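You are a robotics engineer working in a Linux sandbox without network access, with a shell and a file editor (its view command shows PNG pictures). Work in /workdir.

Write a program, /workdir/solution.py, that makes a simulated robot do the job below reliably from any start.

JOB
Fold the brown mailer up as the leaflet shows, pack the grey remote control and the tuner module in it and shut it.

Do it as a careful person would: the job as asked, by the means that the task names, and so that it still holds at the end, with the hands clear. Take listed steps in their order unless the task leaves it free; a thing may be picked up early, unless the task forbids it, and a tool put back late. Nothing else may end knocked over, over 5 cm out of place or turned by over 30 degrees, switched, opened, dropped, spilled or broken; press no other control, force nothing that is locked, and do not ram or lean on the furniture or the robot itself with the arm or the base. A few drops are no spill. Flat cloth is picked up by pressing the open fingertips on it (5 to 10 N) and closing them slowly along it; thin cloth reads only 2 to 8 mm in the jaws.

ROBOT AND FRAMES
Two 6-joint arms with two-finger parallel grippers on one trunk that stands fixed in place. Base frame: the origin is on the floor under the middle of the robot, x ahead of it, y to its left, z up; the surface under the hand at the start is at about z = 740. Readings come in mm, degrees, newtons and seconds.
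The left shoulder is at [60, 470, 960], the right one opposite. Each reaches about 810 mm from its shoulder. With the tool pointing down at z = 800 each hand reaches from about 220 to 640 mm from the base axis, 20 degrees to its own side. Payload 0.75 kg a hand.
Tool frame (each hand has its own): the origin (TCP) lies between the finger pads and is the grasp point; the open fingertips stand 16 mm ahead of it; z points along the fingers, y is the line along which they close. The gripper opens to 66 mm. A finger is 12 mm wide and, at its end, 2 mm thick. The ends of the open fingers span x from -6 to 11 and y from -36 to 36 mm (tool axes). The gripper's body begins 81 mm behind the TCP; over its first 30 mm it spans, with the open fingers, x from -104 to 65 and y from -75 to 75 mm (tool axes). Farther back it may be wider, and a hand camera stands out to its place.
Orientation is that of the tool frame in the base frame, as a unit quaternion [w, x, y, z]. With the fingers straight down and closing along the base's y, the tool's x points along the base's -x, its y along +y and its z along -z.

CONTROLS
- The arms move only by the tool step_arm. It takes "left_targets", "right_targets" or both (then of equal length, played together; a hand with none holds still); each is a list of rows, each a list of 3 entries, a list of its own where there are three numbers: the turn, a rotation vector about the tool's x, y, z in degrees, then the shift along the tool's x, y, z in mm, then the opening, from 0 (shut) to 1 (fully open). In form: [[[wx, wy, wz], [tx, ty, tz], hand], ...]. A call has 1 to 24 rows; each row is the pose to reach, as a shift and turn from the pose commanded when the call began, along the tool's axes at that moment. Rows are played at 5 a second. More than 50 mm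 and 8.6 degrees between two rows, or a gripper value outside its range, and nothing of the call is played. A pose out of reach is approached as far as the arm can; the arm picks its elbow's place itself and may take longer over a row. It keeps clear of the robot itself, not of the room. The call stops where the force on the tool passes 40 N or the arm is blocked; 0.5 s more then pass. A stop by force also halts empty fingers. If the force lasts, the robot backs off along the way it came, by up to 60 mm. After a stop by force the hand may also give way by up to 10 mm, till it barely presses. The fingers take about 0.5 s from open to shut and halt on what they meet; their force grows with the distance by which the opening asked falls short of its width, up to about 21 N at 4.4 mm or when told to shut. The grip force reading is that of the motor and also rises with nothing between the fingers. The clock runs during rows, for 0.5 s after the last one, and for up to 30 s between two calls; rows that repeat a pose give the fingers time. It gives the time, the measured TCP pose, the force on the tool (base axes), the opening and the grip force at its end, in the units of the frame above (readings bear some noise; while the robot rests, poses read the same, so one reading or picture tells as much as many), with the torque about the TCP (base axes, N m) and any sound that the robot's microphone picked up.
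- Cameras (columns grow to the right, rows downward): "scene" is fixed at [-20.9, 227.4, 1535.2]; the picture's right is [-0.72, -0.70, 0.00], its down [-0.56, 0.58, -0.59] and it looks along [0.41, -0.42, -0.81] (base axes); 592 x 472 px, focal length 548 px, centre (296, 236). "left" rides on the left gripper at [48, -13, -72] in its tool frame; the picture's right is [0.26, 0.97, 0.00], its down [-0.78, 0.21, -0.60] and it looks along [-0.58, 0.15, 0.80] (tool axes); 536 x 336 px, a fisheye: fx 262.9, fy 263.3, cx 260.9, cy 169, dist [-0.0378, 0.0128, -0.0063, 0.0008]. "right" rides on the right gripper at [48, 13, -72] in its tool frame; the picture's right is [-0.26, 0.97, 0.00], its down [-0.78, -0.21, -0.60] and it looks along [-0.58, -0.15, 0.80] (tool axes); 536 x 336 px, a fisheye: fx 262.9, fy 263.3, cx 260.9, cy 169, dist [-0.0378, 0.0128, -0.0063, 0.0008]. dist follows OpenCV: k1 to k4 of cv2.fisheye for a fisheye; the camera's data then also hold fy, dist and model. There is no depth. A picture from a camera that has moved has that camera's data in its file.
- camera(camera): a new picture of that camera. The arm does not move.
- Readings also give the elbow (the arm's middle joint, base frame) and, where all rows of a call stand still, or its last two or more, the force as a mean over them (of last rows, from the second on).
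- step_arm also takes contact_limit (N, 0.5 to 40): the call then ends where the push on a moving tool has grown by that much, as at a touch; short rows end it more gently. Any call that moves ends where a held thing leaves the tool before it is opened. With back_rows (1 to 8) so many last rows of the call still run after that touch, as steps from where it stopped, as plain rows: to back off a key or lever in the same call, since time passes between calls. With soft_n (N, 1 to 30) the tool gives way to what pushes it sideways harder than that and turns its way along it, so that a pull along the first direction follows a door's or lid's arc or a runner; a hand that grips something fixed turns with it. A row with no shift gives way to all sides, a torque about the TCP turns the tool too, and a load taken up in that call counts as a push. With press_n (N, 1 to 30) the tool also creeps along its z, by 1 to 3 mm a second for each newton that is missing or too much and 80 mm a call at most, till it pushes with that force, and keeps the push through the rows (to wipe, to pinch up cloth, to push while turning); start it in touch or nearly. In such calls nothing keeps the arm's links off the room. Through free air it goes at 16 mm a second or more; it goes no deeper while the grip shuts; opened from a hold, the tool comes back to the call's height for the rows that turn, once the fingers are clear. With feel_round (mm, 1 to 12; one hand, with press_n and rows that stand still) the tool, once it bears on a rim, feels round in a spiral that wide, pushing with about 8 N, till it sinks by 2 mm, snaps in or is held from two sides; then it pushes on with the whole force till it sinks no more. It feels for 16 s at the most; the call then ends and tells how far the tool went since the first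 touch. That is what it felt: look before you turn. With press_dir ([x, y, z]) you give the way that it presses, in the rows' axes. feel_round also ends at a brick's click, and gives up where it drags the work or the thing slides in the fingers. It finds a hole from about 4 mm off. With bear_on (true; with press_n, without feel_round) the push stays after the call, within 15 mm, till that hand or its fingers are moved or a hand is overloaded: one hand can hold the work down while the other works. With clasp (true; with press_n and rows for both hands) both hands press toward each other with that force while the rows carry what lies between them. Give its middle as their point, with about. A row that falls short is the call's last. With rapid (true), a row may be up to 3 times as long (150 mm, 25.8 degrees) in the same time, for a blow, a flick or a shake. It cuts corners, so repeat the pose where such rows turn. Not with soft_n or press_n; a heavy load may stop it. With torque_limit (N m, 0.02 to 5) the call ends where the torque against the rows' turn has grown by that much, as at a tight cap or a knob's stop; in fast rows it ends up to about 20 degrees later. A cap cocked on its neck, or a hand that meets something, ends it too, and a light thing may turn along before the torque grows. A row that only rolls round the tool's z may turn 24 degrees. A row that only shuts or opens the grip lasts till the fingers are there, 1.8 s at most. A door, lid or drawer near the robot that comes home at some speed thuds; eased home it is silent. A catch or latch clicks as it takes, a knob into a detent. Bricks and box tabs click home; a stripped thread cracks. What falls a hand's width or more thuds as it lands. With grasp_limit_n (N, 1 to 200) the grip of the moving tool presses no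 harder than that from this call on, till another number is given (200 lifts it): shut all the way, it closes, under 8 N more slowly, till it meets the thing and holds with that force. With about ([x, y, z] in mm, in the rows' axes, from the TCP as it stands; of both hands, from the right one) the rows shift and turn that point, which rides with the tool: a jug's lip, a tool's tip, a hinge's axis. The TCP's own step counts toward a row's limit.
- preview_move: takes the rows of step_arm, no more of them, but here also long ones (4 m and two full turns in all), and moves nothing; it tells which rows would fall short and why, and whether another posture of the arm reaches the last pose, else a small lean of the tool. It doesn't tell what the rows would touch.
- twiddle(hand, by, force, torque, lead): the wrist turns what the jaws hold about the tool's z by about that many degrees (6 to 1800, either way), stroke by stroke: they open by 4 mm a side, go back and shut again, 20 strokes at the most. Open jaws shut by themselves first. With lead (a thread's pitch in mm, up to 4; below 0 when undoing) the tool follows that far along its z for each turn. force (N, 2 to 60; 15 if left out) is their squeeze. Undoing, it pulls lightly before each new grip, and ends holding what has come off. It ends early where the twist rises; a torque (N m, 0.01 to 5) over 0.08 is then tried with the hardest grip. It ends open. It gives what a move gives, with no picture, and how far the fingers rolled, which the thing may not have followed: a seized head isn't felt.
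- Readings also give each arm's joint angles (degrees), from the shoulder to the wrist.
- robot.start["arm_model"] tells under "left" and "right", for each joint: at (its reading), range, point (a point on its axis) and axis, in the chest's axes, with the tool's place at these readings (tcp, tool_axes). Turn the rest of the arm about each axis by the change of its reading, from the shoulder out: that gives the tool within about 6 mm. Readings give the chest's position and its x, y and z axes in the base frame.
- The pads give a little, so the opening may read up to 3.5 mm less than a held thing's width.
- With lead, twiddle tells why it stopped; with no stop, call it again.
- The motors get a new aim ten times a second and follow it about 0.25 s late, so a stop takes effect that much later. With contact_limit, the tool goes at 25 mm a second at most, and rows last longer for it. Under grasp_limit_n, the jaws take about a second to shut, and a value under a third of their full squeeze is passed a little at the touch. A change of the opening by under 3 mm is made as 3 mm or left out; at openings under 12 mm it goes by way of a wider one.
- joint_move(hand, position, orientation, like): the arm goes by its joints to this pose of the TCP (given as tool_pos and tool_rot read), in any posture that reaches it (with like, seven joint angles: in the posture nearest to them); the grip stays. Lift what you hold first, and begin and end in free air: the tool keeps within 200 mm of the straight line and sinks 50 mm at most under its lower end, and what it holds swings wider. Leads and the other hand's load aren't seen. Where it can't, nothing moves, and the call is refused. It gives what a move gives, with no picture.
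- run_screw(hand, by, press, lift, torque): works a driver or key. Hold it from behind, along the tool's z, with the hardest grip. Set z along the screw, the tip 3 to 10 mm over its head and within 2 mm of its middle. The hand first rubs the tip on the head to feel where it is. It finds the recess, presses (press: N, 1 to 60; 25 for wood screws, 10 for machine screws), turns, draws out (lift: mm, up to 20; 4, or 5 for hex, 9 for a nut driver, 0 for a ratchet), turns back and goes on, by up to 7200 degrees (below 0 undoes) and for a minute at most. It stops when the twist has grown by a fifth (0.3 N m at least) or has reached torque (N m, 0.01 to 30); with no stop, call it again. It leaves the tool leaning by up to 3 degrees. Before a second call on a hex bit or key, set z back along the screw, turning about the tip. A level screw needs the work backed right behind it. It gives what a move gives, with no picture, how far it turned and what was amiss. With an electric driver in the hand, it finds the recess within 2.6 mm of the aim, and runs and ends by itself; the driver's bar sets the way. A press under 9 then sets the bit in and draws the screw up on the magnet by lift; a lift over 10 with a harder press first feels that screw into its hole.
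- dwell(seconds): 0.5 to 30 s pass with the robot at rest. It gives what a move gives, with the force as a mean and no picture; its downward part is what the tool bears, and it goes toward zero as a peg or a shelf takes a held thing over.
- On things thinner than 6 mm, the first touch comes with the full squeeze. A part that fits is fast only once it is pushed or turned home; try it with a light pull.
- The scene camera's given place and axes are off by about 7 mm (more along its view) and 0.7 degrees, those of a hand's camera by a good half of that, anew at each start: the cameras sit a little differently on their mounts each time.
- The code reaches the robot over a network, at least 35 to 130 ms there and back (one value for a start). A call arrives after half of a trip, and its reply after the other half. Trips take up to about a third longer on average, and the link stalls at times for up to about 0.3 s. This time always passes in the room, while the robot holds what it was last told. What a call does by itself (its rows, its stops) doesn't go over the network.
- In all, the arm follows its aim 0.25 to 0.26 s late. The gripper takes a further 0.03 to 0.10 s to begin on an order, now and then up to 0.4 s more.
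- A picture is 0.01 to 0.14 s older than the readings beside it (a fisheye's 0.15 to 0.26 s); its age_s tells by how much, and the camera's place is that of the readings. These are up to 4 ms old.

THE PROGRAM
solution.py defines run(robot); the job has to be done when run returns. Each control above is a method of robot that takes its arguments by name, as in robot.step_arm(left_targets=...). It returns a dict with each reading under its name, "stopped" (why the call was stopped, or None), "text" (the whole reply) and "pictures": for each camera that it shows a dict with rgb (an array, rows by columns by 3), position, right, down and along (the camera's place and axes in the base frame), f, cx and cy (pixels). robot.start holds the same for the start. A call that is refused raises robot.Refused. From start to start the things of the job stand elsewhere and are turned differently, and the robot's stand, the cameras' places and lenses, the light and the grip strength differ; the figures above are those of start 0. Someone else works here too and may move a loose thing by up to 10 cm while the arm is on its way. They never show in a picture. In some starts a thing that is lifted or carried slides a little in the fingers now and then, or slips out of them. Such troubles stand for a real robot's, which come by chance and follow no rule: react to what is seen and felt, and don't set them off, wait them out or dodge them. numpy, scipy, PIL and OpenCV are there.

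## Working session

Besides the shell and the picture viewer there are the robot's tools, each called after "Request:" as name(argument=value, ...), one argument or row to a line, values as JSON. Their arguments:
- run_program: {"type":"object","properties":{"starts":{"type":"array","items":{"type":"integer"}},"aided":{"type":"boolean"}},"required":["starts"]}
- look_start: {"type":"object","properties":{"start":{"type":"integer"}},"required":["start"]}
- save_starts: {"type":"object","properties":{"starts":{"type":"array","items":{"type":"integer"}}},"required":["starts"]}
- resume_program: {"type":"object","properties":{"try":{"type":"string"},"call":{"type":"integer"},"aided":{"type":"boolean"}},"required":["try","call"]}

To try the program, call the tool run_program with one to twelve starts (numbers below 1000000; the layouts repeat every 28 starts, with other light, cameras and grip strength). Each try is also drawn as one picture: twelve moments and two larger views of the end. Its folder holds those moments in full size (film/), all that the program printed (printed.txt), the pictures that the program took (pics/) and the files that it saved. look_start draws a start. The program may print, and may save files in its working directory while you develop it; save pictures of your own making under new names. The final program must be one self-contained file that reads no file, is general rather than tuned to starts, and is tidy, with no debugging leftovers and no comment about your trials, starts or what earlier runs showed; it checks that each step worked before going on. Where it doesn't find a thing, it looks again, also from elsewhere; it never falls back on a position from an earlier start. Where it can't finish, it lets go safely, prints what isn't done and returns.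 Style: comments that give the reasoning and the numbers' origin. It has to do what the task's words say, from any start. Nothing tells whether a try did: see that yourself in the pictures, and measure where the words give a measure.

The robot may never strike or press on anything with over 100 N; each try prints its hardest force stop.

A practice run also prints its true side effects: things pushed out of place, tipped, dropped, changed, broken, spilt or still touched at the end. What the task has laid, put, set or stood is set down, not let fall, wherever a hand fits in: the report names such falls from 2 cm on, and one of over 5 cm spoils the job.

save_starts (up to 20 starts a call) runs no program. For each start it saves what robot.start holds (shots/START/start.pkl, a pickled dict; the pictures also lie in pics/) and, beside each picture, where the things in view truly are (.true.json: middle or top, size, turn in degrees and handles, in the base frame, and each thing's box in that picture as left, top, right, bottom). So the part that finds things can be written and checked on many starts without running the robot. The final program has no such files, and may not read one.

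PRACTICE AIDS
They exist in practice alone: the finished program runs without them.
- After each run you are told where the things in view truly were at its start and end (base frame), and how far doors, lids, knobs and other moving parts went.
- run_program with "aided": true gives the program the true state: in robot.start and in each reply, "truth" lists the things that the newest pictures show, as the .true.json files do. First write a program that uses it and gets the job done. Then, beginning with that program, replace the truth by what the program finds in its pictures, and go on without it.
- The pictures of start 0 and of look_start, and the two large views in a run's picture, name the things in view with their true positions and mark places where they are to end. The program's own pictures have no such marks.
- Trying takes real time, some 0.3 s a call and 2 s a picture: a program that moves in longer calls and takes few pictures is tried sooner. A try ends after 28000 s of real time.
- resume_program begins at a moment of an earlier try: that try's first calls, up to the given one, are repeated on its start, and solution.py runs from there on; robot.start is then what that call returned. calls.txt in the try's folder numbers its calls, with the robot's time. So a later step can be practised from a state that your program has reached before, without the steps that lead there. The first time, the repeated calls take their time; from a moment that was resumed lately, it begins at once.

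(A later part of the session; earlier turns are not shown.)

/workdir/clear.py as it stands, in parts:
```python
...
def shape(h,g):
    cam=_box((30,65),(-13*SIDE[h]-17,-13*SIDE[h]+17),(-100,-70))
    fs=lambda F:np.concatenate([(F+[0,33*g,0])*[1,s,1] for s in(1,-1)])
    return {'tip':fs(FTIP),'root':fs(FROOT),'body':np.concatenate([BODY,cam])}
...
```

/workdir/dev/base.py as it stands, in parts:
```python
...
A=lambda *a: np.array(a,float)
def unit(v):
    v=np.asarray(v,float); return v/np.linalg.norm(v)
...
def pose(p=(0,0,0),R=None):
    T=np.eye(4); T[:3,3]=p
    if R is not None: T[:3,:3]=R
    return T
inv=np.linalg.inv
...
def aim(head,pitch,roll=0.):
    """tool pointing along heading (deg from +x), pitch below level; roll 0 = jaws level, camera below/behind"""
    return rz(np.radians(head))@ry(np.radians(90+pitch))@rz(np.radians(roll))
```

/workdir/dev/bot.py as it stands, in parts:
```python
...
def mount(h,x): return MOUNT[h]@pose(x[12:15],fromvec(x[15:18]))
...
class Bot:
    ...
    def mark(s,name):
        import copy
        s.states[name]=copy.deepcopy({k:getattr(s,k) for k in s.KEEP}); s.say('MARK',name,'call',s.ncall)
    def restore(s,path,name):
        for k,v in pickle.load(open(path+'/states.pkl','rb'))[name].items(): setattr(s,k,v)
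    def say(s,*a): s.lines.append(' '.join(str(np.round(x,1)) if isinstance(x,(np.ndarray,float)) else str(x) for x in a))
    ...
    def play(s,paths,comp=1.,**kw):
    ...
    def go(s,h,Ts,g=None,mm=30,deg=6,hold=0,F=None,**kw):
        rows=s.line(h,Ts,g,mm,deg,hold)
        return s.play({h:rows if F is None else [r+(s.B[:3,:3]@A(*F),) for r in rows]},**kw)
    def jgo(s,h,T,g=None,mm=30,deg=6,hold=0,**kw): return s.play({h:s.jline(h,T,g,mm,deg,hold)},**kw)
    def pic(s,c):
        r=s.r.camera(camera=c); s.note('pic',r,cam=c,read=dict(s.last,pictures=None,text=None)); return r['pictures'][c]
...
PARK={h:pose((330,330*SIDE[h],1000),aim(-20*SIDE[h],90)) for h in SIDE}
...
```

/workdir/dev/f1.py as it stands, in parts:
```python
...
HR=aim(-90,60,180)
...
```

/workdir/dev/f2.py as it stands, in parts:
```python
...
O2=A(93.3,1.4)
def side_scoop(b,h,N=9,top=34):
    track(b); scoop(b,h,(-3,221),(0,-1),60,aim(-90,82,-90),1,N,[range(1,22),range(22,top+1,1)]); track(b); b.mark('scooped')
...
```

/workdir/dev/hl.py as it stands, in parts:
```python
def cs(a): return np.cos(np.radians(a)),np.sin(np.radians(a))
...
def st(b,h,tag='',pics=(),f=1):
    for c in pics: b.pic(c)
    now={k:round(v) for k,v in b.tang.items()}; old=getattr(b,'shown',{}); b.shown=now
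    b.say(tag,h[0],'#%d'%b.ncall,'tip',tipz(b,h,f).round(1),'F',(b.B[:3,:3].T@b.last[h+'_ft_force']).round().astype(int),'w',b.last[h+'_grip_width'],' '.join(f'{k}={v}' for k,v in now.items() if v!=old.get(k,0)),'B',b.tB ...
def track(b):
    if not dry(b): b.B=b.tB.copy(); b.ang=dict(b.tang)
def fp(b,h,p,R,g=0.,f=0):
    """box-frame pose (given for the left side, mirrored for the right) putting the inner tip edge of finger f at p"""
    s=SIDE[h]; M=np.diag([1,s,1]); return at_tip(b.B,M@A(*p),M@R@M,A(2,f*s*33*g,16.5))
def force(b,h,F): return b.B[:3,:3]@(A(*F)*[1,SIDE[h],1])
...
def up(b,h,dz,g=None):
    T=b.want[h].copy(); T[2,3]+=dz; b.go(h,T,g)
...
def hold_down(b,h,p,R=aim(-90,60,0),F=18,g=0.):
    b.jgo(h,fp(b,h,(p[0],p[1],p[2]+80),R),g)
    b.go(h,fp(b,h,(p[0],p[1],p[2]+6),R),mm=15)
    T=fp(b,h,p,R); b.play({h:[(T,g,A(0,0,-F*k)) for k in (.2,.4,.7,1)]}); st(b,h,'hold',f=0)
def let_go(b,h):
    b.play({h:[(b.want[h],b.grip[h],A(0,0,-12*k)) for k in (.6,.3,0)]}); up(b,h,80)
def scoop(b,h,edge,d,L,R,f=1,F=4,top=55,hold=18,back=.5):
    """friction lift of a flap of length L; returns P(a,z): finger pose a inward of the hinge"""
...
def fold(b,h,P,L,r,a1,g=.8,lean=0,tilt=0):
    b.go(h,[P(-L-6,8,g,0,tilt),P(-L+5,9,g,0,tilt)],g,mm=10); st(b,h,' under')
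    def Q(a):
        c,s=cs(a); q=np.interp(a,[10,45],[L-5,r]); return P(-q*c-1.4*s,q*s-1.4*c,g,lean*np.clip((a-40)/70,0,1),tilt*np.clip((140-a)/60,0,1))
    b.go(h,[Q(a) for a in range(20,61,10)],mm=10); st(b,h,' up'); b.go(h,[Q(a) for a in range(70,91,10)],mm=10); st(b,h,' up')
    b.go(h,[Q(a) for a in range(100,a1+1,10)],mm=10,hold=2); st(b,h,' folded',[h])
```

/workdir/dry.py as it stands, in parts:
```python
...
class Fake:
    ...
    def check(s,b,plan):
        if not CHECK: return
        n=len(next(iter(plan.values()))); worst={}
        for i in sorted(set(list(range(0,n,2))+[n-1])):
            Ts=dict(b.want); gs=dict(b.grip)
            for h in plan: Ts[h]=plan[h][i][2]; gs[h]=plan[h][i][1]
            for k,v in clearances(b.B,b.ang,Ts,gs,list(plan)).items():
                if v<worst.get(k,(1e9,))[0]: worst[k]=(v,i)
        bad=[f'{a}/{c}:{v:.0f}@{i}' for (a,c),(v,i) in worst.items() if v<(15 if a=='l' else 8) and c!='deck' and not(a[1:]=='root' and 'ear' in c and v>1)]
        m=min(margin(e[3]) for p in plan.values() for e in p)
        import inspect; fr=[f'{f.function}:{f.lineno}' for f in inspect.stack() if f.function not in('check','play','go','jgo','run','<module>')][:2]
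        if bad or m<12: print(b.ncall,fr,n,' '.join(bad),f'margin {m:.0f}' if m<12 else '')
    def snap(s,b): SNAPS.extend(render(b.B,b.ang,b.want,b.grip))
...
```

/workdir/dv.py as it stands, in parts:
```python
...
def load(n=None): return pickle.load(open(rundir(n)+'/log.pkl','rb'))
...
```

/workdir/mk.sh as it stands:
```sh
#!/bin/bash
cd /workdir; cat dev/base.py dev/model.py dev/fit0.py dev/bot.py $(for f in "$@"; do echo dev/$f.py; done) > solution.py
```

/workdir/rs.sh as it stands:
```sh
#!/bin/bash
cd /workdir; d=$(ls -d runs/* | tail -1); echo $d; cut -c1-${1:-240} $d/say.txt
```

View /workdir/v/a.png

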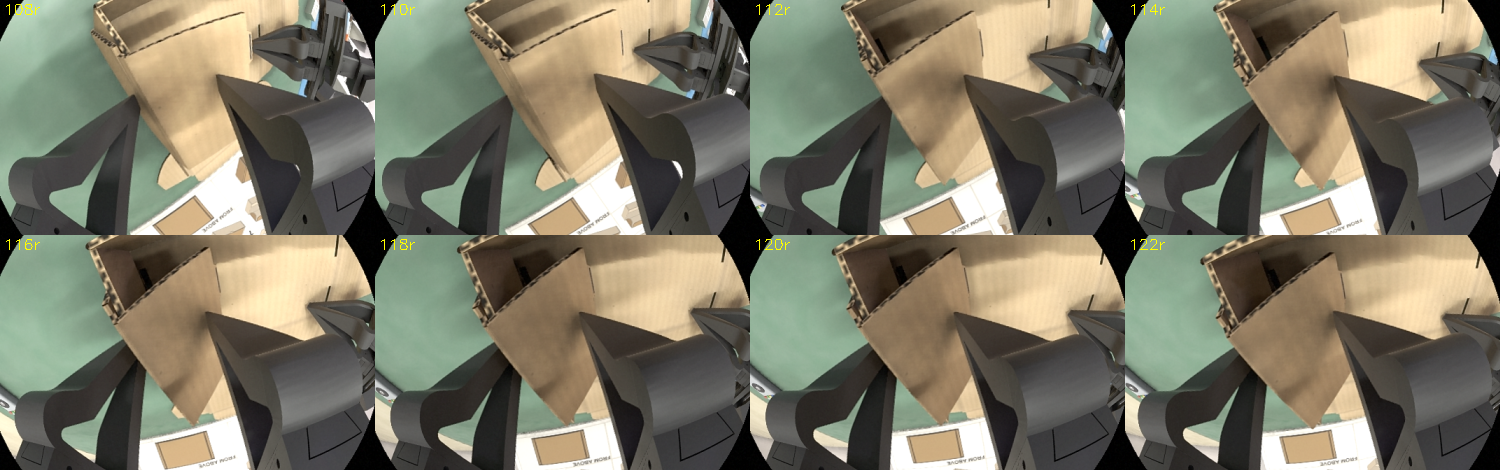

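```bash
cd /workdir && cat > dev/f3.py <<'E'
def ear(b,h,end):
    track(b); P=scoop(b,h,(82*end,143),(0,-1),53,aim(-90,80,-90),1,4,[range(1,22),range(23,55,2)])
    fold(b,h,P,53,42,160,tilt=15*(end>0)); b.ang[('bear' if end>0 else 'fear')+LR[h]]=85
    b.go(h,[P(10,45,.8),P(-10,70,.8),P(-10,110,.8)]); st(b,h,'ear')
def swing(b,h,end,leans,top=88):
    u,v=34,44; r=np.hypot(u,v); e0=np.degrees(np.arctan2(v,u)); wall='back' if end>0 else 'front'
    def G(a,lean):
        c,s=cs(a+e0); R=aim(0,90-lean,180); return fp(b,h,A(end*(56.4+r*c),90,1.4+r*s)+8*R[:,2],R)
    track(b); T=G(0,leans[0]); T[2,3]+=60; b.jgo(h,T,.4)
    b.go(h,G(0,leans[0]),.4,mm=15,hold=1); b.go(h,G(0,leans[0]),0.,hold=2); st(b,h,'pinch',f=0)
    def row(a):
        c,s=cs(a+e0); m=np.interp(a,[0,8,40,55,90],[0,2,2.5,3.,2.5])
        return G(a,np.interp(a,[0,45,90],leans)),0.,force(b,h,(-m*s*end,0,m*c))
    for aa in (range(2,23,2),range(24,47,2),range(49,68,3),range(70,top+1,3)):
        b.ang[wall]=aa[3]; b.play({h:[row(a) for a in aa]}); st(b,h,f'swing {aa[-1]}',f=0)
    b.ang[wall]=top
def low(b,h,p,X=30,z=2.8,Y=90):
    R=aim(0,p,180); C=A(*[(x-2,0,0) for x in(-3.5,7.5)]); return fp(b,h,(X,Y,z-(C@R.T)[:,2].min()),R)
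def prep(b):
    hold_down(b,'right',(0,42,4),HR,F=12); ear(b,'left',1); b.jgo('left',PARK['left']); let_go(b,'right'); b.jgo('right',PARK['right']); track(b)
    hold_down(b,'left',(-5,42,4),HR,F=12); h='right'
    ear(b,h,1); ear(b,h,-1); b.mark('ears'); side_scoop(b,h); up(b,h,80); b.mark('prep')
def raise_walls(b):
    h,o='right','left'; swing(b,h,1,(-8,20,24)); b.mark('back')
    let_go(b,o); b.go(o,fp(b,o,(-30,150,140),HR)); st(b,h,'alone',f=0); track(b)
    b.jgo(o,low(b,o,64,0,90),.4); b.go(o,[low(b,o,64,20,40),low(b,o,64,30,8)],mm=12,hold=1); b.go(o,low(b,o,64,30,4),0.,hold=2); st(b,o,'pinch',[o],f=0)
    b.play({o:[(low(b,o,64),0.,A(0,0,-12*k)) for k in(.2,.4,.7,1)]}); st(b,o,'press',f=0)
    b.play({h:[(b.want[h],.3)]*3}); st(b,h,'open',f=0); b.go(h,b.want[h]@pose((0,0,-70))); st(b,h,'away',[h],f=0); b.mark('held')
    swing(b,h,-1,(20,15,15)); b.mark('front')
    for p in range(62,47,-2):
        b.play({o:[(low(b,o,p),0.,A(0,0,-12))]}); st(b,o,f'lean {p}',f=0)
    b.play({h:[(b.want[h],.3)]*3}); st(b,h,'open',f=0); b.go(h,b.want[h]@pose((0,0,-70))); st(b,h,'away',[h,'scene'],f=0); b.mark('both'); snap(b)
E
cat > dev/m.py <<'E'
def main(b):
    b.restore('/workdir/runs/008_start10','cal'); b.ang={}
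    prep(b); raise_walls(b)
E
sed -i 's/def side_scoop(b,h,N=9,top=34)/def side_scoop(b,h,N=9,top=44)/; s/range(22,top+1,1)\]); track(b); b.mark(.scooped.)/range(22,top+1,1)]); b.ang["inner"+LR[h]]=32; track(b)/' dev/f2.py
./mk.sh hl f1 f2 f3 m && python3 dry.py 10 8 cal
```

```text
79 ['fold:374', 'ear:461'] 9  margin 11
109 ['swing:468', 'raise_walls:482'] 6  margin 11
110 ['swing:468', 'raise_walls:482'] 3  margin 11
115 ['let_go:355', 'raise_walls:483'] 3 lroot/bearL:-1@0 lbody/lid:0@0 lbody/wingL:-0@0 
116 ['up:348', 'let_go:355'] 3 lbody/lid:1@0 lbody/tuck:-1@2 lbody/wingL:0@0 
121 ['raise_walls:484', 'main:493'] 3 lroot/bearL:-1@0 
123 ['raise_walls:485', 'main:493'] 4 lroot/bearL:-1@0 
134 ['raise_walls:489', 'main:493'] 1 lroot/bearL:-1@0 lbody/front:7@0 
135 ['raise_walls:489', 'main:493'] 1 lroot/bearL:-1@0 lbody/front:6@0 lbody/fearL:8@0 
136 ['raise_walls:489', 'main:493'] 1 lroot/bearL:-1@0 lbody/front:4@0 lbody/fearL:6@0 
137 ['raise_walls:489', 'main:493'] 1 lroot/bearL:-1@0 lbody/front:3@0 lbody/fearL:4@0 
138 ['raise_walls:489', 'main:493'] 1 lroot/bearL:-1@0 lbody/front:-1@0 lbody/fearL:1@0 
139 ['raise_walls:489', 'main:493'] 1 lroot/front:6@0 lroot/bearL:-1@0 lbody/front:0@0 lbody/fearL:0@0 
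140 ['raise_walls:489', 'main:493'] 1 lroot/front:3@0 lroot/bearL:-1@0 lbody/front:-1@0 lbody/fearL:-1@0 
141 ['raise_walls:489', 'main:493'] 1 lroot/front:2@0 lroot/bearL:-1@0 lbody/front:-1@0 lbody/fearL:-1@0 
dry ok 93 calls
```

```bash
cd /workdir && sed -i "s/hold_down(b,'left',(-5,42,4),HR,F=12); h='right'/hold_down(b,'left',(-34,45,4),aim(-90,64,180),F=12); h='right'/" dev/f3.py && ./mk.sh hl f1 f2 f3 m && python3 dry.py 10 8 cal | head -12
```

```text
79 ['fold:374', 'ear:461'] 9  margin 11
94 ['fold:374', 'ear:461'] 9 l/r:10@6 
109 ['swing:468', 'raise_walls:482'] 6  margin 11
110 ['swing:468', 'raise_walls:482'] 3  margin 11
121 ['raise_walls:484', 'main:493'] 3 lroot/bearL:-1@0 
123 ['raise_walls:485', 'main:493'] 4 lroot/bearL:-1@0 
134 ['raise_walls:489', 'main:493'] 1 lroot/bearL:-1@0 lbody/front:7@0 
135 ['raise_walls:489', 'main:493'] 1 lroot/bearL:-1@0 lbody/front:6@0 lbody/fearL:8@0 
136 ['raise_walls:489', 'main:493'] 1 lroot/bearL:-1@0 lbody/front:4@0 lbody/fearL:6@0 
137 ['raise_walls:489', 'main:493'] 1 lroot/bearL:-1@0 lbody/front:3@0 lbody/fearL:4@0 
138 ['raise_walls:489', 'main:493'] 1 lroot/bearL:-1@0 lbody/front:-1@0 lbody/fearL:1@0 
139 ['raise_walls:489', 'main:493'] 1 lroot/front:6@0 lroot/bearL:-1@0 lbody/front:0@0 lbody/fearL:0@0 
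```

View /workdir/v/b.png

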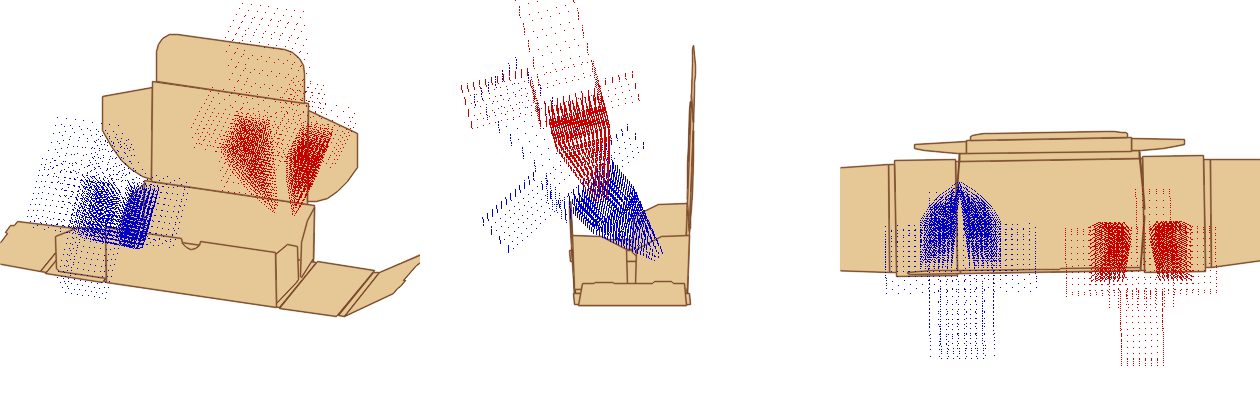

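```bash
cd /workdir && sed -i "s/(-34,45,4)/(-34,52,4)/" dev/f3.py && ./mk.sh hl f1 f2 f3 m && python3 dry.py 10 8 cal | head -5
```

```text
79 ['fold:374', 'ear:461'] 9  margin 11
109 ['swing:468', 'raise_walls:482'] 6  margin 11
110 ['swing:468', 'raise_walls:482'] 3  margin 11
121 ['raise_walls:484', 'main:493'] 3 lroot/bearL:-1@0 
123 ['raise_walls:485', 'main:493'] 4 lroot/bearL:-1@0 
```

Request:
resume_program(
  try="008_start10",
  call=42,
  aided=true,
)

```text
start 10: the program crashed; ended at 258 s after 79 calls; force stops 0; side effects: mailer right back ear is still touched; picture: runs/039_start10/film.png
truly, at the start (base frame, mm): brown mailer middle [372.0, -4.0, 741.0], turned -90.0 degrees; grey remote control middle [371.0, -353.0, 749.0], turned 87.0 degrees; brown mailer inside top [376.0, -3.0, 743.0], turned -90.0 degrees; tuner module middle [395.0, 300.0, 748.0], turned 51.0 degrees; brown mailer right front ear middle [287.0, -119.0, 741.0], turned to -0.0 degrees (shut 90.0, open 0.0); brown mailer right outer wall middle [372.0, -128.0, 741.0], turned to -0.0 degrees (shut 90.0, open 0.0); brown mailer right wall top middle [373.0, -161.0, 741.0], turned to 0.0 degrees (shut 90.0, open 0.0); brown mailer right inner wall middle [373.0, -195.0, 741.0], turned to 0.0 degrees (shut 90.0, open 0.0); brown mailer left front ear middle [285.0, 111.0, 741.0], turned to -0.0 degrees (shut 90.0, open 0.0); brown mailer front wall middle [285.0, -4.0, 741.0], turned to 0.0 degrees (shut 90.0, open 0.0); brown mailer left outer wall middle [371.0, 120.0, 741.0], turned to -0.0 degrees (shut 90.0, open 0.0); brown mailer right back ear middle [458.0, -118.0, 741.0], turned to 0.0 degrees (shut 90.0, open 0.0); brown mailer left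 wall top middle [370.0, 154.0, 741.0], turned to 0.0 degrees (shut 90.0, open 0.0); brown mailer left inner wall middle [370.0, 188.0, 741.0], turned to 0.0 degrees (shut 90.0, open 0.0); brown mailer back wall middle [459.0, -3.0, 741.0], turned to -0.0 degrees (shut 90.0, open 0.0); brown mailer left back ear middle [456.0, 112.0, 741.0], turned to 0.0 degrees (shut 90.0, open 0.0)
truly, at the end (base frame, mm): brown mailer middle [321.0, 6.0, 742.0], turned -91.0 degrees; grey remote control middle [371.0, -353.0, 749.0], turned 87.0 degrees; tuner module middle [395.0, 300.0, 748.0], turned 51.0 degrees; brown mailer right back ear middle [396.0, -87.0, 774.0], turned to 88.1 degrees (shut 90.0, open 0.0); brown mailer left outer wall middle [324.0, 130.0, 742.0], turned to -0.0 degrees (shut 90.0, open 0.0); brown mailer left back ear middle [400.0, 95.0, 774.0], turned to 86.8 degrees (shut 90.0, open 0.0); brown mailer left wall top middle [325.0, 164.0, 742.0], turned to -0.0 degrees (shut 90.0, open 0.0); brown mailer right outer wall middle [318.0, -118.0, 742.0], turned to 0.1 degrees (shut 90.0, open 0.0); brown mailer right lid wing middle [487.0, -103.0, 775.0], turned to 0.0 degrees (shut 90.0, open 0.0); brown mailer back wall middle [407.0, 4.0, 751.0], turned to 17.2 degrees (shut 90.0, open 0.0); brown mailer right wall top middle [318.0, -152.0, 742.0], turned to 0.4 degrees (shut 90.0, open 0.0); brown mailer left inner wall middle [326.0, 197.0, 742.0], turned to -0.0 degrees (shut 90.0, open 0.0); brown mailer left front ear middle [238.0, 123.0, 742.0], turned to 0.0 degrees (shut 90.0, open 0.0); brown mailer right inner wall middle [317.0, -183.0, 753.0], turned to 21.7 degrees (shut 90.0, open 0.0); brown mailer lid middle [489.0, 2.0, 775.0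], turned to -1.0 degrees (shut 90.0, open 0.0); brown mailer front wall middle [235.0, 8.0, 742.0], turned to 0.1 degrees (shut 90.0, open 0.0)
truly, parts that move: brown mailer right front ear turns from 90 (shut) to 0 (open) degrees: -0 at the start, -0 to 162.5 on the way, 84.7 at the end; brown mailer right outer wall turns from 90 (shut) to 0 (open) degrees: -0 at the start, -0.1 to 0.1 on the way, 0.1 at the end; brown mailer right wall top turns from 90 (shut) to 0 (open) degrees: 0 at the start, 0 to 7.4 on the way, 0.4 at the end; brown mailer right inner wall turns from 90 (shut) to 0 (open) degrees: 0 at the start, 0 to 50.5 on the way, 21.7 at the end; brown mailer left front ear turns from 90 (shut) to 0 (open) degrees: -0 at the start, -0 to -0 on the way, 0 at the end; brown mailer front wall turns from 90 (shut) to 0 (open) degrees: 0 at the start, 0 to 0.5 on the way, 0.1 at the end; brown mailer left outer wall turns from 90 (shut) to 0 (open) degrees: -0 at the start, -0 to 0.2 on the way, -0 at the end; brown mailer right back ear turns from 90 (shut) to 0 (open) degrees: 0 at the start, 0 to 164.5 on the way, 88.1 at the end
Traceback (most recent call last):
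  File "solution.py", line 326, in run
    try: main(b)
         ~~~~^^^
  File "solution.py", line 493, in main
    prep(b); raise_walls(b)
             ~~~~~~~~~~~^^^
  File "solution.py", line 484, in raise_walls
    b.jgo(o,low(b,o,64,0,90),.4); b.go(o,[low(b,o,64,20,40),low(b,o,64,30,8)],mm=12,hold=1); b.go(o,low(b,o,64,30,4),0.,hold=2); st(b,o,'pinch',[o],f=0)
                                  ~~~~^^^^^^^^^^^^^^^^^^^^^^^^^^^^^^^^^^^^^^^^^^^^^^^^^^^^^
  File "solution.py", line 262, in go
    return s.play({h:rows if F is None else [r+(s.B[:3,:3]@A(*F),) for r in rows]},**kw)
           ~~~~~~^^^^^^^^^^^^^^^^^^^^^^^^^^^^^^^^^^^^^^^^^^^^^^^^^^^^^^^^^^^^^^^^^^^^^^^
  File "solution.py", line 236, in play
    if 'out of reach' in k: raise RuntimeError(k[:5]+r[k])
                            ^^^^^^^^^^^^^^^^^^^^^^^^^^^^^^
RuntimeError: left row 7 (row 7: the arm would meet the robot's body; short by 10.0 mm and 0.0 degrees)
```

```bash
cd /workdir && ./rs.sh 130
```

```text
runs/039_start10
hold r #45 tip [-0.9 41.8  5.4] F [-4 -4 20] w 0.0  B [372.  -3.] 0
shut l #49 tip [ 82.6 144.3   0.1] F [-4 12 12] w 62.2  B [372.  -3.] 0
 21 2.8 l #50 tip [ 83.1 142.7  11. ] F [ 5  4 -5] w 61.0 bearL=12 B [372.  -4.] 0
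 53 3.0 l #51 tip [ 83.5 127.   39.1] F [-6 12  6] w 60.8 bearL=48 B [372.  -4.] 0
 off l #54 tip [ 80.3 152.2  39.1] F [ 8 -7 -4] w 65.8 bearL=20 B [373.  -4.] 0
 under l #55 tip [ 78.5 136.9   6.5] F [-6  5  3] w 52.9  B [373.  -4.] 0
 up l #56 tip [ 80.  115.3  30.3] F [-2  2 -3] w 53.2 bearL=56 B [373.  -4.] 0
 up l #57 tip [80.6 94.  39.4] F [-8  8  2] w 53.2 bearL=89 B [373.  -4.] 0
 folded l #59 tip [82.5 52.3 13.4] F [-7  8  4] w 52.9 bearL=166 B [373.  -4.] 0
ear l #60 tip [ 81.1 101.5 102.3] F [ 1 -2 -4] w 52.9 bearL=87 B [373.  -4.] 0
hold l #67 tip [-35.4  52.5   4.1] F [ 0  2 20] w 0.0  B [373.  -3.] 0
shut r #71 tip [ 81.9 141.3   0.7] F [ -9 -14   7] w 60.5  B [373.  -3.] 0
 21 2.9 r #72 tip [ 81.3 139.9  11.3] F [ 1 -5 -6] w 57.4 bearR=12 B [374.  -2.] 0
 53 2.3 r #73 tip [ 83.8 126.1  36.3] F [ -7 -12   5] w 57.4 bearR=43 B [375.  -2.] 1
 off r #76 tip [ 80.4 151.8  39.9] F [ 9  7 -3] w 66.1 bearR=16 B [375.  -2.] 1
 under r #77 tip [ 79.2 138.6   6.2] F [-8 -4  2] w 52.9  B [375.  -2.] 1
 up r #78 tip [ 79.9 116.3  27.7] F [-2 -4 -4] w 53.2 bearR=48 B [375.  -2.] 1
 up r #79 tip [81.1 94.3 38.9] F [-9 -7  2] w 53.2 bearR=81 B [375.  -2.] 1
 folded r #81 tip [82.8 50.5 13.7] F [3 2 2] w 53.2 bearR=164 B [375.  -2.] 1
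ear r #82 tip [ 79.8 102.3 102.8] F [ 0  0 -4] w 52.9 bearR=86 B [375.  -2.] 1
shut r #86 tip [-82.2 142.5  -0.3] F [ -6 -14  10] w 62.7  B [375.  -2.] 1
 21 2.8 r #87 tip [-83.  139.8  15.9] F [-1 -7 -4] w 59.6 fearR=18 B [375.  -2.] 1
 53 2.4 r #88 tip [-83.3 121.3  42.6] F [-1 -8  4] w 56.6 fearR=54 B [375.  -2.] 1
 off r #91 tip [-81.6 150.5  44.3] F [ 5  6 -4] w 65.5 fearR=24 B [375.  -2.] 1
 under r #92 tip [-83.2 138.9   8.1] F [-4 -6  1] w 52.4  B [375.  -2.] 1
 up r #93 tip [-82.9 114.9  34.9] F [-2 -4 -2] w 52.6 fearR=60 B [375.  -2.] 1
 up r #94 tip [-82.   95.9  40.7] F [-4 -8  2] w 52.9 fearR=84 B [375.  -2.] 1
 folded r #96 tip [-81.8  54.   14.3] F [-5 -7  3] w 52.6 fearR=162 B [375.  -2.] 1
ear r #97 tip [-83.3 101.7 107.6] F [ 1  0 -4] w 52.4 fearR=85 B [375.  -2.] 1
MARK ears call 97
shut r #101 tip [ -3.  219.8  -0.4] F [ -4 -21  10] w 60.5  B [375.  -2.] 1
 21 7.0 r #102 tip [ -3.4 217.3  16.3] F [  1 -15  -3] w 56.8 topR=7 innerR=8 B [375.  -1.] 1
 44 6.0 r #103 tip [ -2.8 197.3  46.2] F [ -5 -17  11] w 45.4 topR=2 innerR=50 B [375.  -1.] 1
 off r #106 tip [ -3.  228.   43.1] F [ 7  5 -4] w 66.1 topR=0 innerR=22 B [375.  -1.] 1
MARK prep call 107
pinch r #111 tip [89.1 89.  34.5] F [6 4 5] w 2.0 bearR=90 B [375.  -1.] 1
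swing 22 r #112 tip [73.7 94.4 40.6] F [14  7 -2] w 2.2 back=12 lid=-2 B [371.  -3.] -2
swing 46 r #113 tip [57.1 98.4 46.1] F [13  5  0] w 2.2 back=27 B [368.  -5.] -4
swing 67 r #114 tip [ 47.8 102.6  46.7] F [13  2  5] w 2.2 back=29 bearR=89 B [365.  -6.] -6
swing 88 r #115 tip [ 45.  102.3  47.3] F [11 -1 19] w 2.2 back=33 B [364.  -6.] -6
MARK back call 115
alone r #118 tip [19.4 85.4 38.6] F [ 5  2 12] w 2.0 back=18 lid=-1 bearR=88 B [322.   6.] -1
```

```bash
cd /workdir && python3 - <<'E'
s=open('dev/f3.py').read()
i=s.index("    def row(a):"); j=s.index("def low(")
s=s[:i]+'''    def row(a,k=1):
        c,s=cs(a+e0); fz=np.interp(a,[30,50,65,90],[0,7,7,4.5]); m=np.interp(a,[0,8,44,52],[0,50,50,190])
        return G(a,np.interp(a,[0,48,88],leans)),0.,force(b,h,(-end*k*max(0,m+fz*r*c)/(r*s),0,-fz))
    for aa in (range(2,25,2),range(26,49,2),range(50,69,2),range(70,top+1,2)):
        b.ang[wall]=aa[3]; b.play({h:[row(a) for a in aa]}); st(b,h,f'swing {aa[-1]}',f=0)
    b.play({h:[row(top,0)[:2]+(A(0,0,-3),)]*2}); st(b,h,'swung',f=0); b.ang[wall]=top
'''+s[j:]
s=s.replace("swing(b,h,1,(-8,20,24))","swing(b,h,1,(-8,40,24))").replace("swing(b,h,-1,(20,15,15))","swing(b,h,-1,(30,-10,10))")
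open('dev/f3.py','w').write(s)
E
cat > dev/m.py <<'E'
def main(b):
    b.restore('/workdir/runs/039_start10','prep'); b.ang.update(b.tang)
    b.play({'left':[(b.want['left'],0.,A(0,0,-f)) for f in (14,16,18)]})
    raise_walls(b)
E
./mk.sh hl f1 f2 f3 m && python3 dry.py 10 39 prep | head -22
```

```text
110 ['swing:468', 'raise_walls:482'] 6  margin 9
111 ['swing:468', 'raise_walls:482'] 3  margin 9
112 ['swing:473', 'raise_walls:482'] 12  margin 12
113 ['swing:473', 'raise_walls:482'] 12 rbody/fearR:4@11 
114 ['swing:473', 'raise_walls:482'] 10 rbody/fearR:5@0 
123 ['raise_walls:484', 'main:494'] 3 lroot/bearL:0@0 
125 ['raise_walls:485', 'main:494'] 4 lroot/bearL:0@0 
137 ['raise_walls:489', 'main:494'] 1 lroot/bearL:0@0 lbody/front:7@0 
138 ['raise_walls:489', 'main:494'] 1 lroot/bearL:0@0 lbody/front:6@0 lbody/fearL:8@0 
139 ['raise_walls:489', 'main:494'] 1 lroot/bearL:0@0 lbody/front:4@0 lbody/fearL:6@0 
140 ['raise_walls:489', 'main:494'] 1 lroot/bearL:0@0 lbody/front:3@0 lbody/fearL:4@0 
141 ['raise_walls:489', 'main:494'] 1 lroot/bearL:0@0 lbody/front:-1@0 lbody/fearL:1@0 
142 ['raise_walls:489', 'main:494'] 1 lroot/front:6@0 lroot/bearL:0@0 lbody/front:0@0 lbody/fearL:0@0 
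143 ['raise_walls:489', 'main:494'] 1 lroot/front:3@0 lroot/bearL:0@0 lbody/front:-1@0 lbody/fearL:-1@0 
144 ['raise_walls:489', 'main:494'] 1 lroot/front:2@0 lroot/bearL:0@0 lbody/front:-1@0 lbody/fearL:-1@0 
dry ok 38 calls
```

```bash
cd /workdir && sed -i "s/if v<(15 if a=='l' else 8) and c!='deck' and not(a\[1:\]=='root' and 'ear' in c and v>1)/if v<(15 if a=='l' or c=='deck' else 5) and not(a[1:]=='root' and 'ear' in c)/" dry.py && sed -i "s/swing(b,h,-1,(30,-10,10))/swing(b,h,-1,(15,-20,8))/" dev/f3.py && ./mk.sh hl f1 f2 f3 m && python3 dry.py 10 39 prep | head -22
```

```text
110 ['swing:468', 'raise_walls:482'] 6  margin 9
111 ['swing:468', 'raise_walls:482'] 3  margin 9
112 ['swing:473', 'raise_walls:482'] 12  margin 12
113 ['swing:473', 'raise_walls:482'] 12 rbody/fearR:4@11 
130 ['swing:468', 'raise_walls:487'] 6 rbody/deck:14@4 
131 ['swing:468', 'raise_walls:487'] 3 rbody/deck:14@0 
139 ['raise_walls:489', 'main:494'] 1 lbody/front:4@0 
140 ['raise_walls:489', 'main:494'] 1 lbody/front:3@0 lbody/fearL:4@0 
141 ['raise_walls:489', 'main:494'] 1 lbody/front:-1@0 lbody/fearL:1@0 
142 ['raise_walls:489', 'main:494'] 1 lbody/front:0@0 lbody/fearL:0@0 
143 ['raise_walls:489', 'main:494'] 1 lroot/front:3@0 lbody/front:-1@0 lbody/fearL:-1@0 
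144 ['raise_walls:489', 'main:494'] 1 lroot/front:2@0 lbody/front:-1@0 lbody/fearL:-1@0 
dry ok 38 calls
```

```bash
cd /workdir && sed -i "s/swing(b,h,-1,(15,-20,8))/swing(b,h,-1,(10,-22,8))/" dev/f3.py && ./mk.sh hl f1 f2 f3 m && python3 dry.py 10 39 prep | sed -n 4,7p
```

```text
113 ['swing:473', 'raise_walls:482'] 12 rbody/fearR:4@11 
139 ['raise_walls:489', 'main:494'] 1 lbody/front:4@0 
140 ['raise_walls:489', 'main:494'] 1 lbody/front:3@0 lbody/fearL:4@0 
141 ['raise_walls:489', 'main:494'] 1 lbody/front:-1@0 lbody/fearL:1@0 
```

Request:
resume_program(
  try="039_start10",
  call=107,
  aided=true,
)

```text
start 10: the program ran to its end; ended at 294 s after 42 calls; force stops 0; side effects: mailer is still touched; mailer left back ear is still touched; picture: runs/040_start10/film.png
truly, at the start (base frame, mm): brown mailer middle [372.0, -4.0, 741.0], turned -90.0 degrees; grey remote control middle [371.0, -353.0, 749.0], turned 87.0 degrees; brown mailer inside top [376.0, -3.0, 743.0], turned -90.0 degrees; tuner module middle [395.0, 300.0, 748.0], turned 51.0 degrees; brown mailer right front ear middle [287.0, -119.0, 741.0], turned to -0.0 degrees (shut 90.0, open 0.0); brown mailer right outer wall middle [372.0, -128.0, 741.0], turned to -0.0 degrees (shut 90.0, open 0.0); brown mailer right wall top middle [373.0, -161.0, 741.0], turned to 0.0 degrees (shut 90.0, open 0.0); brown mailer right inner wall middle [373.0, -195.0, 741.0], turned to 0.0 degrees (shut 90.0, open 0.0); brown mailer left front ear middle [285.0, 111.0, 741.0], turned to -0.0 degrees (shut 90.0, open 0.0); brown mailer front wall middle [285.0, -4.0, 741.0], turned to 0.0 degrees (shut 90.0, open 0.0); brown mailer left outer wall middle [371.0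, 120.0, 741.0], turned to -0.0 degrees (shut 90.0, open 0.0); brown mailer right back ear middle [458.0, -118.0, 741.0], turned to 0.0 degrees (shut 90.0, open 0.0); brown mailer left wall top middle [370.0, 154.0, 741.0], turned to 0.0 degrees (shut 90.0, open 0.0); brown mailer left inner wall middle [370.0, 188.0, 741.0], turned to 0.0 degrees (shut 90.0, open 0.0); brown mailer back wall middle [459.0, -3.0, 741.0], turned to -0.0 degrees (shut 90.0, open 0.0); brown mailer left back ear middle [456.0, 112.0, 741.0], turned to 0.0 degrees (shut 90.0, open 0.0)
truly, at the end (base frame, mm): brown mailer middle [373.0, -3.0, 742.0], turned -90.0 degrees; grey remote control middle [371.0, -353.0, 749.0], turned 87.0 degrees; brown mailer inside top [377.0, -3.0, 743.0], turned -90.0 degrees; tuner module middle [395.0, 300.0, 748.0], turned 51.0 degrees; brown mailer left back ear middle [418.0, 87.0, 778.0], turned to 90.2 degrees (shut 90.0, open 0.0); brown mailer left outer wall middle [373.0, 121.0, 742.0], turned to 0.4 degrees (shut 90.0, open 0.0); brown mailer left wall top middle [372.0, 155.0, 742.0], turned to -0.0 degrees (shut 90.0, open 0.0); brown mailer right front ear middle [314.0, -95.0, 780.0], turned to 85.0 degrees (shut 90.0, open 0.0); brown mailer back wall middle [442.0, -3.0, 770.0], turned to 66.4 degrees (shut 90.0, open 0.0); brown mailer left front ear middle [296.0, 112.0, 762.0], turned to 0.0 degrees (shut 90.0, open 0.0); brown mailer left inner wall middle [372.0, 188.0, 742.0], turned to -0.0 degrees (shut 90.0, open 0.0); brown mailer right back ear middle [418.0, -94.0, 779.0], turned to 86.5 degrees (shut 90.0, open 0.0); brown mailer right outer wall middle [373.0, -127.0, 742.0], turned to 0.0 degrees (shut 90.0, open 0.0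); brown mailer left lid wing middle [476.0, 102.0, 848.0], turned to 0.0 degrees (shut 90.0, open 0.0); brown mailer front wall middle [295.0, -3.0, 763.0], turned to 46.0 degrees (shut 90.0, open 0.0); brown mailer right wall top middle [373.0, -161.0, 742.0], turned to 0.4 degrees (shut 90.0, open 0.0)
truly, parts that move: brown mailer right front ear turns from 90 (shut) to 0 (open) degrees: -0 at the start, -0 to 162.5 on the way, 85 at the end; brown mailer right outer wall turns from 90 (shut) to 0 (open) degrees: -0 at the start, -0.1 to 0.1 on the way, 0 at the end; brown mailer right wall top turns from 90 (shut) to 0 (open) degrees: 0 at the start, 0 to 7.4 on the way, 0.4 at the end; brown mailer right inner wall turns from 90 (shut) to 0 (open) degrees: 0 at the start, 0 to 50.5 on the way, 21.7 at the end; brown mailer left front ear turns from 90 (shut) to 0 (open) degrees: -0 at the start, -0 to -0 on the way, 0 at the end; brown mailer front wall turns from 90 (shut) to 0 (open) degrees: 0 at the start, 0 to 81.6 on the way, 46 at the end; brown mailer left outer wall turns from 90 (shut) to 0 (open) degrees: -0 at the start, -0 to 0.5 on the way, 0.4 at the end; brown mailer right back ear turns from 90 (shut) to 0 (open) degrees: 0 at the start, 0 to 164.5 on the way, 86.5 at the end
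```

```bash
cd /workdir && ./rs.sh 130
```

```text
runs/040_start10
pinch r #112 tip [88.8 89.6 33.2] F [0 0 3] w 2.2 fearR=85 innerR=22 bearL=87 bearR=89 B [375.  -1.] 1
swing 24 r #113 tip [72.2 91.7 42.7] F [11  8 -2] w 2.0 back=20 lid=-1 bearR=90 B [373.  -2.] 0
swing 48 r #114 tip [53.3 93.5 47.7] F [9 5 4] w 2.2 back=43 bearR=89 B [372.  -2.] -1
swing 68 r #115 tip [44.6 97.  46.8] F [ 6 -3  7] w 2.2 back=44 bearR=88 B [369.  -4.] -3
swing 88 r #116 tip [30.7 94.9 41.8] F [-2 -9 20] w 2.2 back=58 bearR=90 B [369.  -4.] -3
swung r #117 tip [30.1 94.6 41.2] F [-3 -9 18] w 2.2 back=59 B [369.  -4.] -3
MARK back call 117
alone r #120 tip [30.  94.3 41.3] F [-2 -8 18] w 2.2  B [368.  -4.] -3
pinch l #125 tip [31.7 90.1  8.7] F [-6  9  9] w 2.2 back=60 bearL=95 B [368.  -3.] -3
press l #126 tip [29.7 90.   4.4] F [ 0  2 18] w 2.2 back=68 bearR=92 B [369.  -3.] -3
open r #127 tip [31.9 85.7 27.7] F [0 1 1] w 19.3 bearR=86 B [369.  -3.] -3
away r #129 tip [ 0.2 85.  90.3] F [ 3  8 -3] w 19.3  B [369.  -3.] -3
MARK held call 129
pinch r #132 tip [-91.2  89.6  35.8] F [0 1 6] w 2.2 fearR=92 lid=0 B [369.  -3.] -3
swing 24 r #133 tip [-74.4  93.   44.2] F [-8 -9  0] w 2.2 front=16 bearL=94 B [372.  -5.] -1
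swing 48 r #134 tip [-57.8  90.1  47.8] F [-13 -11  16] w 2.8 fearR=96 front=34 back=69 B [373.  -5.] 0
swing 68 r #135 tip [-32.3  91.6  39.1] F [1 2 8] w 2.5 fearR=92 front=61 B [373.  -5.] 0
swing 88 r #136 tip [-16.3  92.4  25.6] F [2 3 5] w 2.2 fearR=89 front=82 B [373.  -5.] 0
swung r #137 tip [-16.4  92.1  25.7] F [0 2 3] w 2.2 fearR=90 front=81 B [373.  -5.] 0
MARK front call 137
lean 62 l #138 tip [28.6 90.2  4.2] F [ 7 -7 14] w 2.0 fearR=89 back=68 bearL=93 B [373.  -4.] 0
lean 60 l #139 tip [28.8 90.7  4.4] F [ 5 -5 13] w 2.0 bearL=92 B [373.  -4.] 0
lean 58 l #140 tip [29.  90.5  4.5] F [ 3 -4 17] w 2.0  B [373.  -4.] 0
lean 56 l #141 tip [29.1 91.1  4.7] F [ 4 -5 14] w 2.0 back=67 B [373.  -4.] 0
lean 54 l #142 tip [29.4 91.   4.7] F [ 6 -4 16] w 2.0 bearL=91 B [373.  -4.] 0
lean 52 l #143 tip [29.5 91.3  4.8] F [ 7 -4 17] w 2.0 fearR=88 B [373.  -4.] 0
lean 50 l #144 tip [29.4 92.1  4.8] F [ 6 -3 16] w 2.0 bearL=90 B [373.  -3.] 0
lean 48 l #145 tip [29.6 92.   4.8] F [ 6 -4 17] w 2.0 back=66 B [373.  -3.] 0
open r #146 tip [-14.9  92.1  26.7] F [ 0  0 -2] w 20.2 fearR=85 front=46 B [373.  -3.] 0
away r #149 tip [-22.   88.9  94.4] F [ 0  0 -4] w 20.2  B [373.  -3.] 0
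MARK both call 149
```

```bash
cd /workdir && ls runs/040_start10/pics; python3 -c "
from dv import *
L=[e for e in load() if e['kind']=='pic']
ims=[]
for e in L[-2:]:
    c=e['cam']; pic=e['r']['pictures'][c]; im=np.clip(pic['rgb'][...,::-1].astype(float)**.7*6,0,255).astype(np.uint8)
    im=cv2.resize(im,None,fx=1.5,fy=1.5,interpolation=cv2.INTER_CUBIC); ims.append(im[:700])
H=max(i.shape[0] for i in ims)
cv2.imwrite('v/a.png',np.hstack([np.pad(i,((0,H-i.shape[0]),(0,0),(0,0))) for i in ims]))
"
```

```text
157_left.json
157_left.png
161_right.json
161_right.png
182_right.json
182_right.png
183_scene.json
183_scene.png
```

View /workdir/v/a.png

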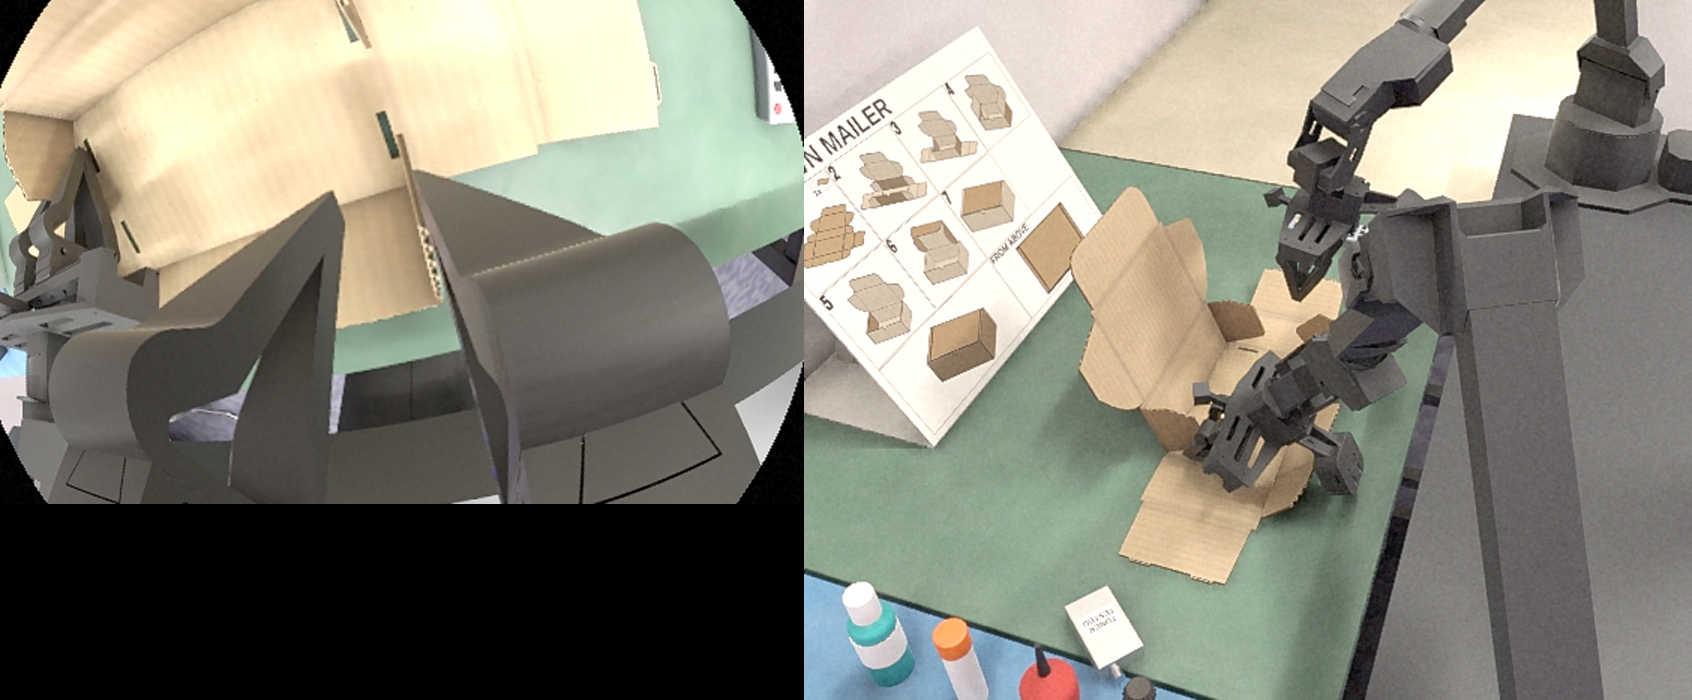

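```bash
cd /workdir && cat > dev/m.py <<'E'
def main(b):
    b.restore('/workdir/runs/008_start10','cal'); b.ang={}
    def look(h,eye,at,upv):
        z=unit(A(*at)-A(*eye)); x=unit(np.cross(z,upv)); return pose(eye,np.c_[x,np.cross(z,x),z])@inv(mount(h,b.x[h]))
    for k,(hd,g) in enumerate(((0,0.),(-45,0.),(-90,0.),(-90,1.))):
        b.jgo('left',pose((400,80,860),aim(hd,90,180)),g,hold=2)
        if k==0: b.jgo('right',look('right',(400,-150,960),(400,80,930),(0,0,1)),1.,hold=2)
        b.pic('right'); b.say(k)
E
./mk.sh hl f1 f2 f3 m && python3 dry.py 10 8 cal | head
```

```text
['main:496', 'jgo:263', 'jline:254'] RuntimeError('left cannot reach [400.  80. 860.] [  51.02588759   38.37780541   71.51939764   -3.5027748    66.89707595 -174.69703029]')
```

```bash
cd /workdir && sed -i 's/((0,0.),(-45,0.),(-90,0.),(-90,1.))/((0,0.),(45,0.),(90,0.),(90,1.),(135,0.),(180,0.))/' dev/m.py && ./mk.sh hl f1 f2 f3 m && python3 dry.py 10 8 cal | head
```

```text
dry ok 9 calls
```

Request:
resume_program(
  try="008_start10",
  call=42,
  aided=true,
)

```text
start 10: the program ran to its end; ended at 116 s after 15 calls; force stops 0; side effects: none; picture: runs/041_start10/film.png
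truly, at the start (base frame, mm): brown mailer middle [372.0, -4.0, 741.0], turned -90.0 degrees; grey remote control middle [371.0, -353.0, 749.0], turned 87.0 degrees; brown mailer inside top [376.0, -3.0, 743.0], turned -90.0 degrees; tuner module middle [395.0, 300.0, 748.0], turned 51.0 degrees; brown mailer right front ear middle [287.0, -119.0, 741.0], turned to -0.0 degrees (shut 90.0, open 0.0); brown mailer right outer wall middle [372.0, -128.0, 741.0], turned to -0.0 degrees (shut 90.0, open 0.0); brown mailer right wall top middle [373.0, -161.0, 741.0], turned to 0.0 degrees (shut 90.0, open 0.0); brown mailer right inner wall middle [373.0, -195.0, 741.0], turned to 0.0 degrees (shut 90.0, open 0.0); brown mailer left front ear middle [285.0, 111.0, 741.0], turned to -0.0 degrees (shut 90.0, open 0.0); brown mailer front wall middle [285.0, -4.0, 741.0], turned to 0.0 degrees (shut 90.0, open 0.0); brown mailer left outer wall middle [371.0, 120.0, 741.0], turned to -0.0 degrees (shut 90.0, open 0.0); brown mailer right back ear middle [458.0, -118.0, 741.0], turned to 0.0 degrees (shut 90.0, open 0.0); brown mailer left wall top middle [370.0, 154.0, 741.0], turned to 0.0 degrees (shut 90.0, open 0.0); brown mailer left inner wall middle [370.0, 188.0, 741.0], turned to 0.0 degrees (shut 90.0, open 0.0); brown mailer back wall middle [459.0, -3.0, 741.0], turned to -0.0 degrees (shut 90.0, open 0.0); brown mailer left back ear middle [456.0, 112.0, 741.0], turned to 0.0 degrees (shut 90.0, open 0.0)
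truly, at the end (base frame, mm): brown mailer middle [372.0, -4.0, 741.0], turned -90.0 degrees; grey remote control middle [371.0, -353.0, 749.0], turned 87.0 degrees; brown mailer inside top [376.0, -3.0, 743.0], turned -90.0 degrees; tuner module middle [395.0, 300.0, 748.0], turned 51.0 degrees; brown mailer left outer wall middle [371.0, 120.0, 741.0], turned to -0.0 degrees (shut 90.0, open 0.0); brown mailer left back ear middle [456.0, 112.0, 741.0], turned to 0.0 degrees (shut 90.0, open 0.0); brown mailer left wall top middle [370.0, 154.0, 741.0], turned to 0.0 degrees (shut 90.0, open 0.0); brown mailer back wall middle [459.0, -3.0, 741.0], turned to -0.0 degrees (shut 90.0, open 0.0); brown mailer left inner wall middle [370.0, 188.0, 741.0], turned to 0.0 degrees (shut 90.0, open 0.0); brown mailer left front ear middle [285.0, 111.0, 741.0], turned to -0.0 degrees (shut 90.0, open 0.0); brown mailer left lid wing middle [544.0, 102.0, 741.0], turned to 0.0 degrees (shut 90.0, open 0.0); brown mailer front wall middle [285.0, -4.0, 741.0], turned to 0.0 degrees (shut 90.0, open 0.0); brown mailer lid middle [544.0, -2.0, 741.0], turned to -0.0 degrees (shut 90.0, open 0.0); brown mailer right outer wall middle [372.0, -128.0, 741.0], turned to -0.0 degrees (shut 90.0, open 0.0); brown mailer right back ear middle [458.0, -118.0, 741.0], turned to 0.0 degrees (shut 90.0, open 0.0); brown mailer right wall top middle [373.0, -161.0, 741.0], turned to 0.0 degrees (shut 90.0, open 0.0)
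truly, parts that move: brown mailer right front ear turns from 90 (shut) to 0 (open) degrees: -0 at the start, -0 to -0 on the way, -0 at the end; brown mailer right outer wall turns from 90 (shut) to 0 (open) degrees: -0 at the start, -0 to -0 on the way, -0 at the end; brown mailer right wall top turns from 90 (shut) to 0 (open) degrees: 0 at the start, 0 to 0 on the way, 0 at the end; brown mailer right inner wall turns from 90 (shut) to 0 (open) degrees: 0 at the start, 0 to 0 on the way, 0 at the end; brown mailer left front ear turns from 90 (shut) to 0 (open) degrees: -0 at the start, -0 to -0 on the way, -0 at the end; brown mailer front wall turns from 90 (shut) to 0 (open) degrees: 0 at the start, 0 to 0 on the way, 0 at the end; brown mailer left outer wall turns from 90 (shut) to 0 (open) degrees: -0 at the start, -0 to -0 on the way, -0 at the end; brown mailer right back ear turns from 90 (shut) to 0 (open) degrees: 0 at the start, 0 to 0 on the way, 0 at the end
```

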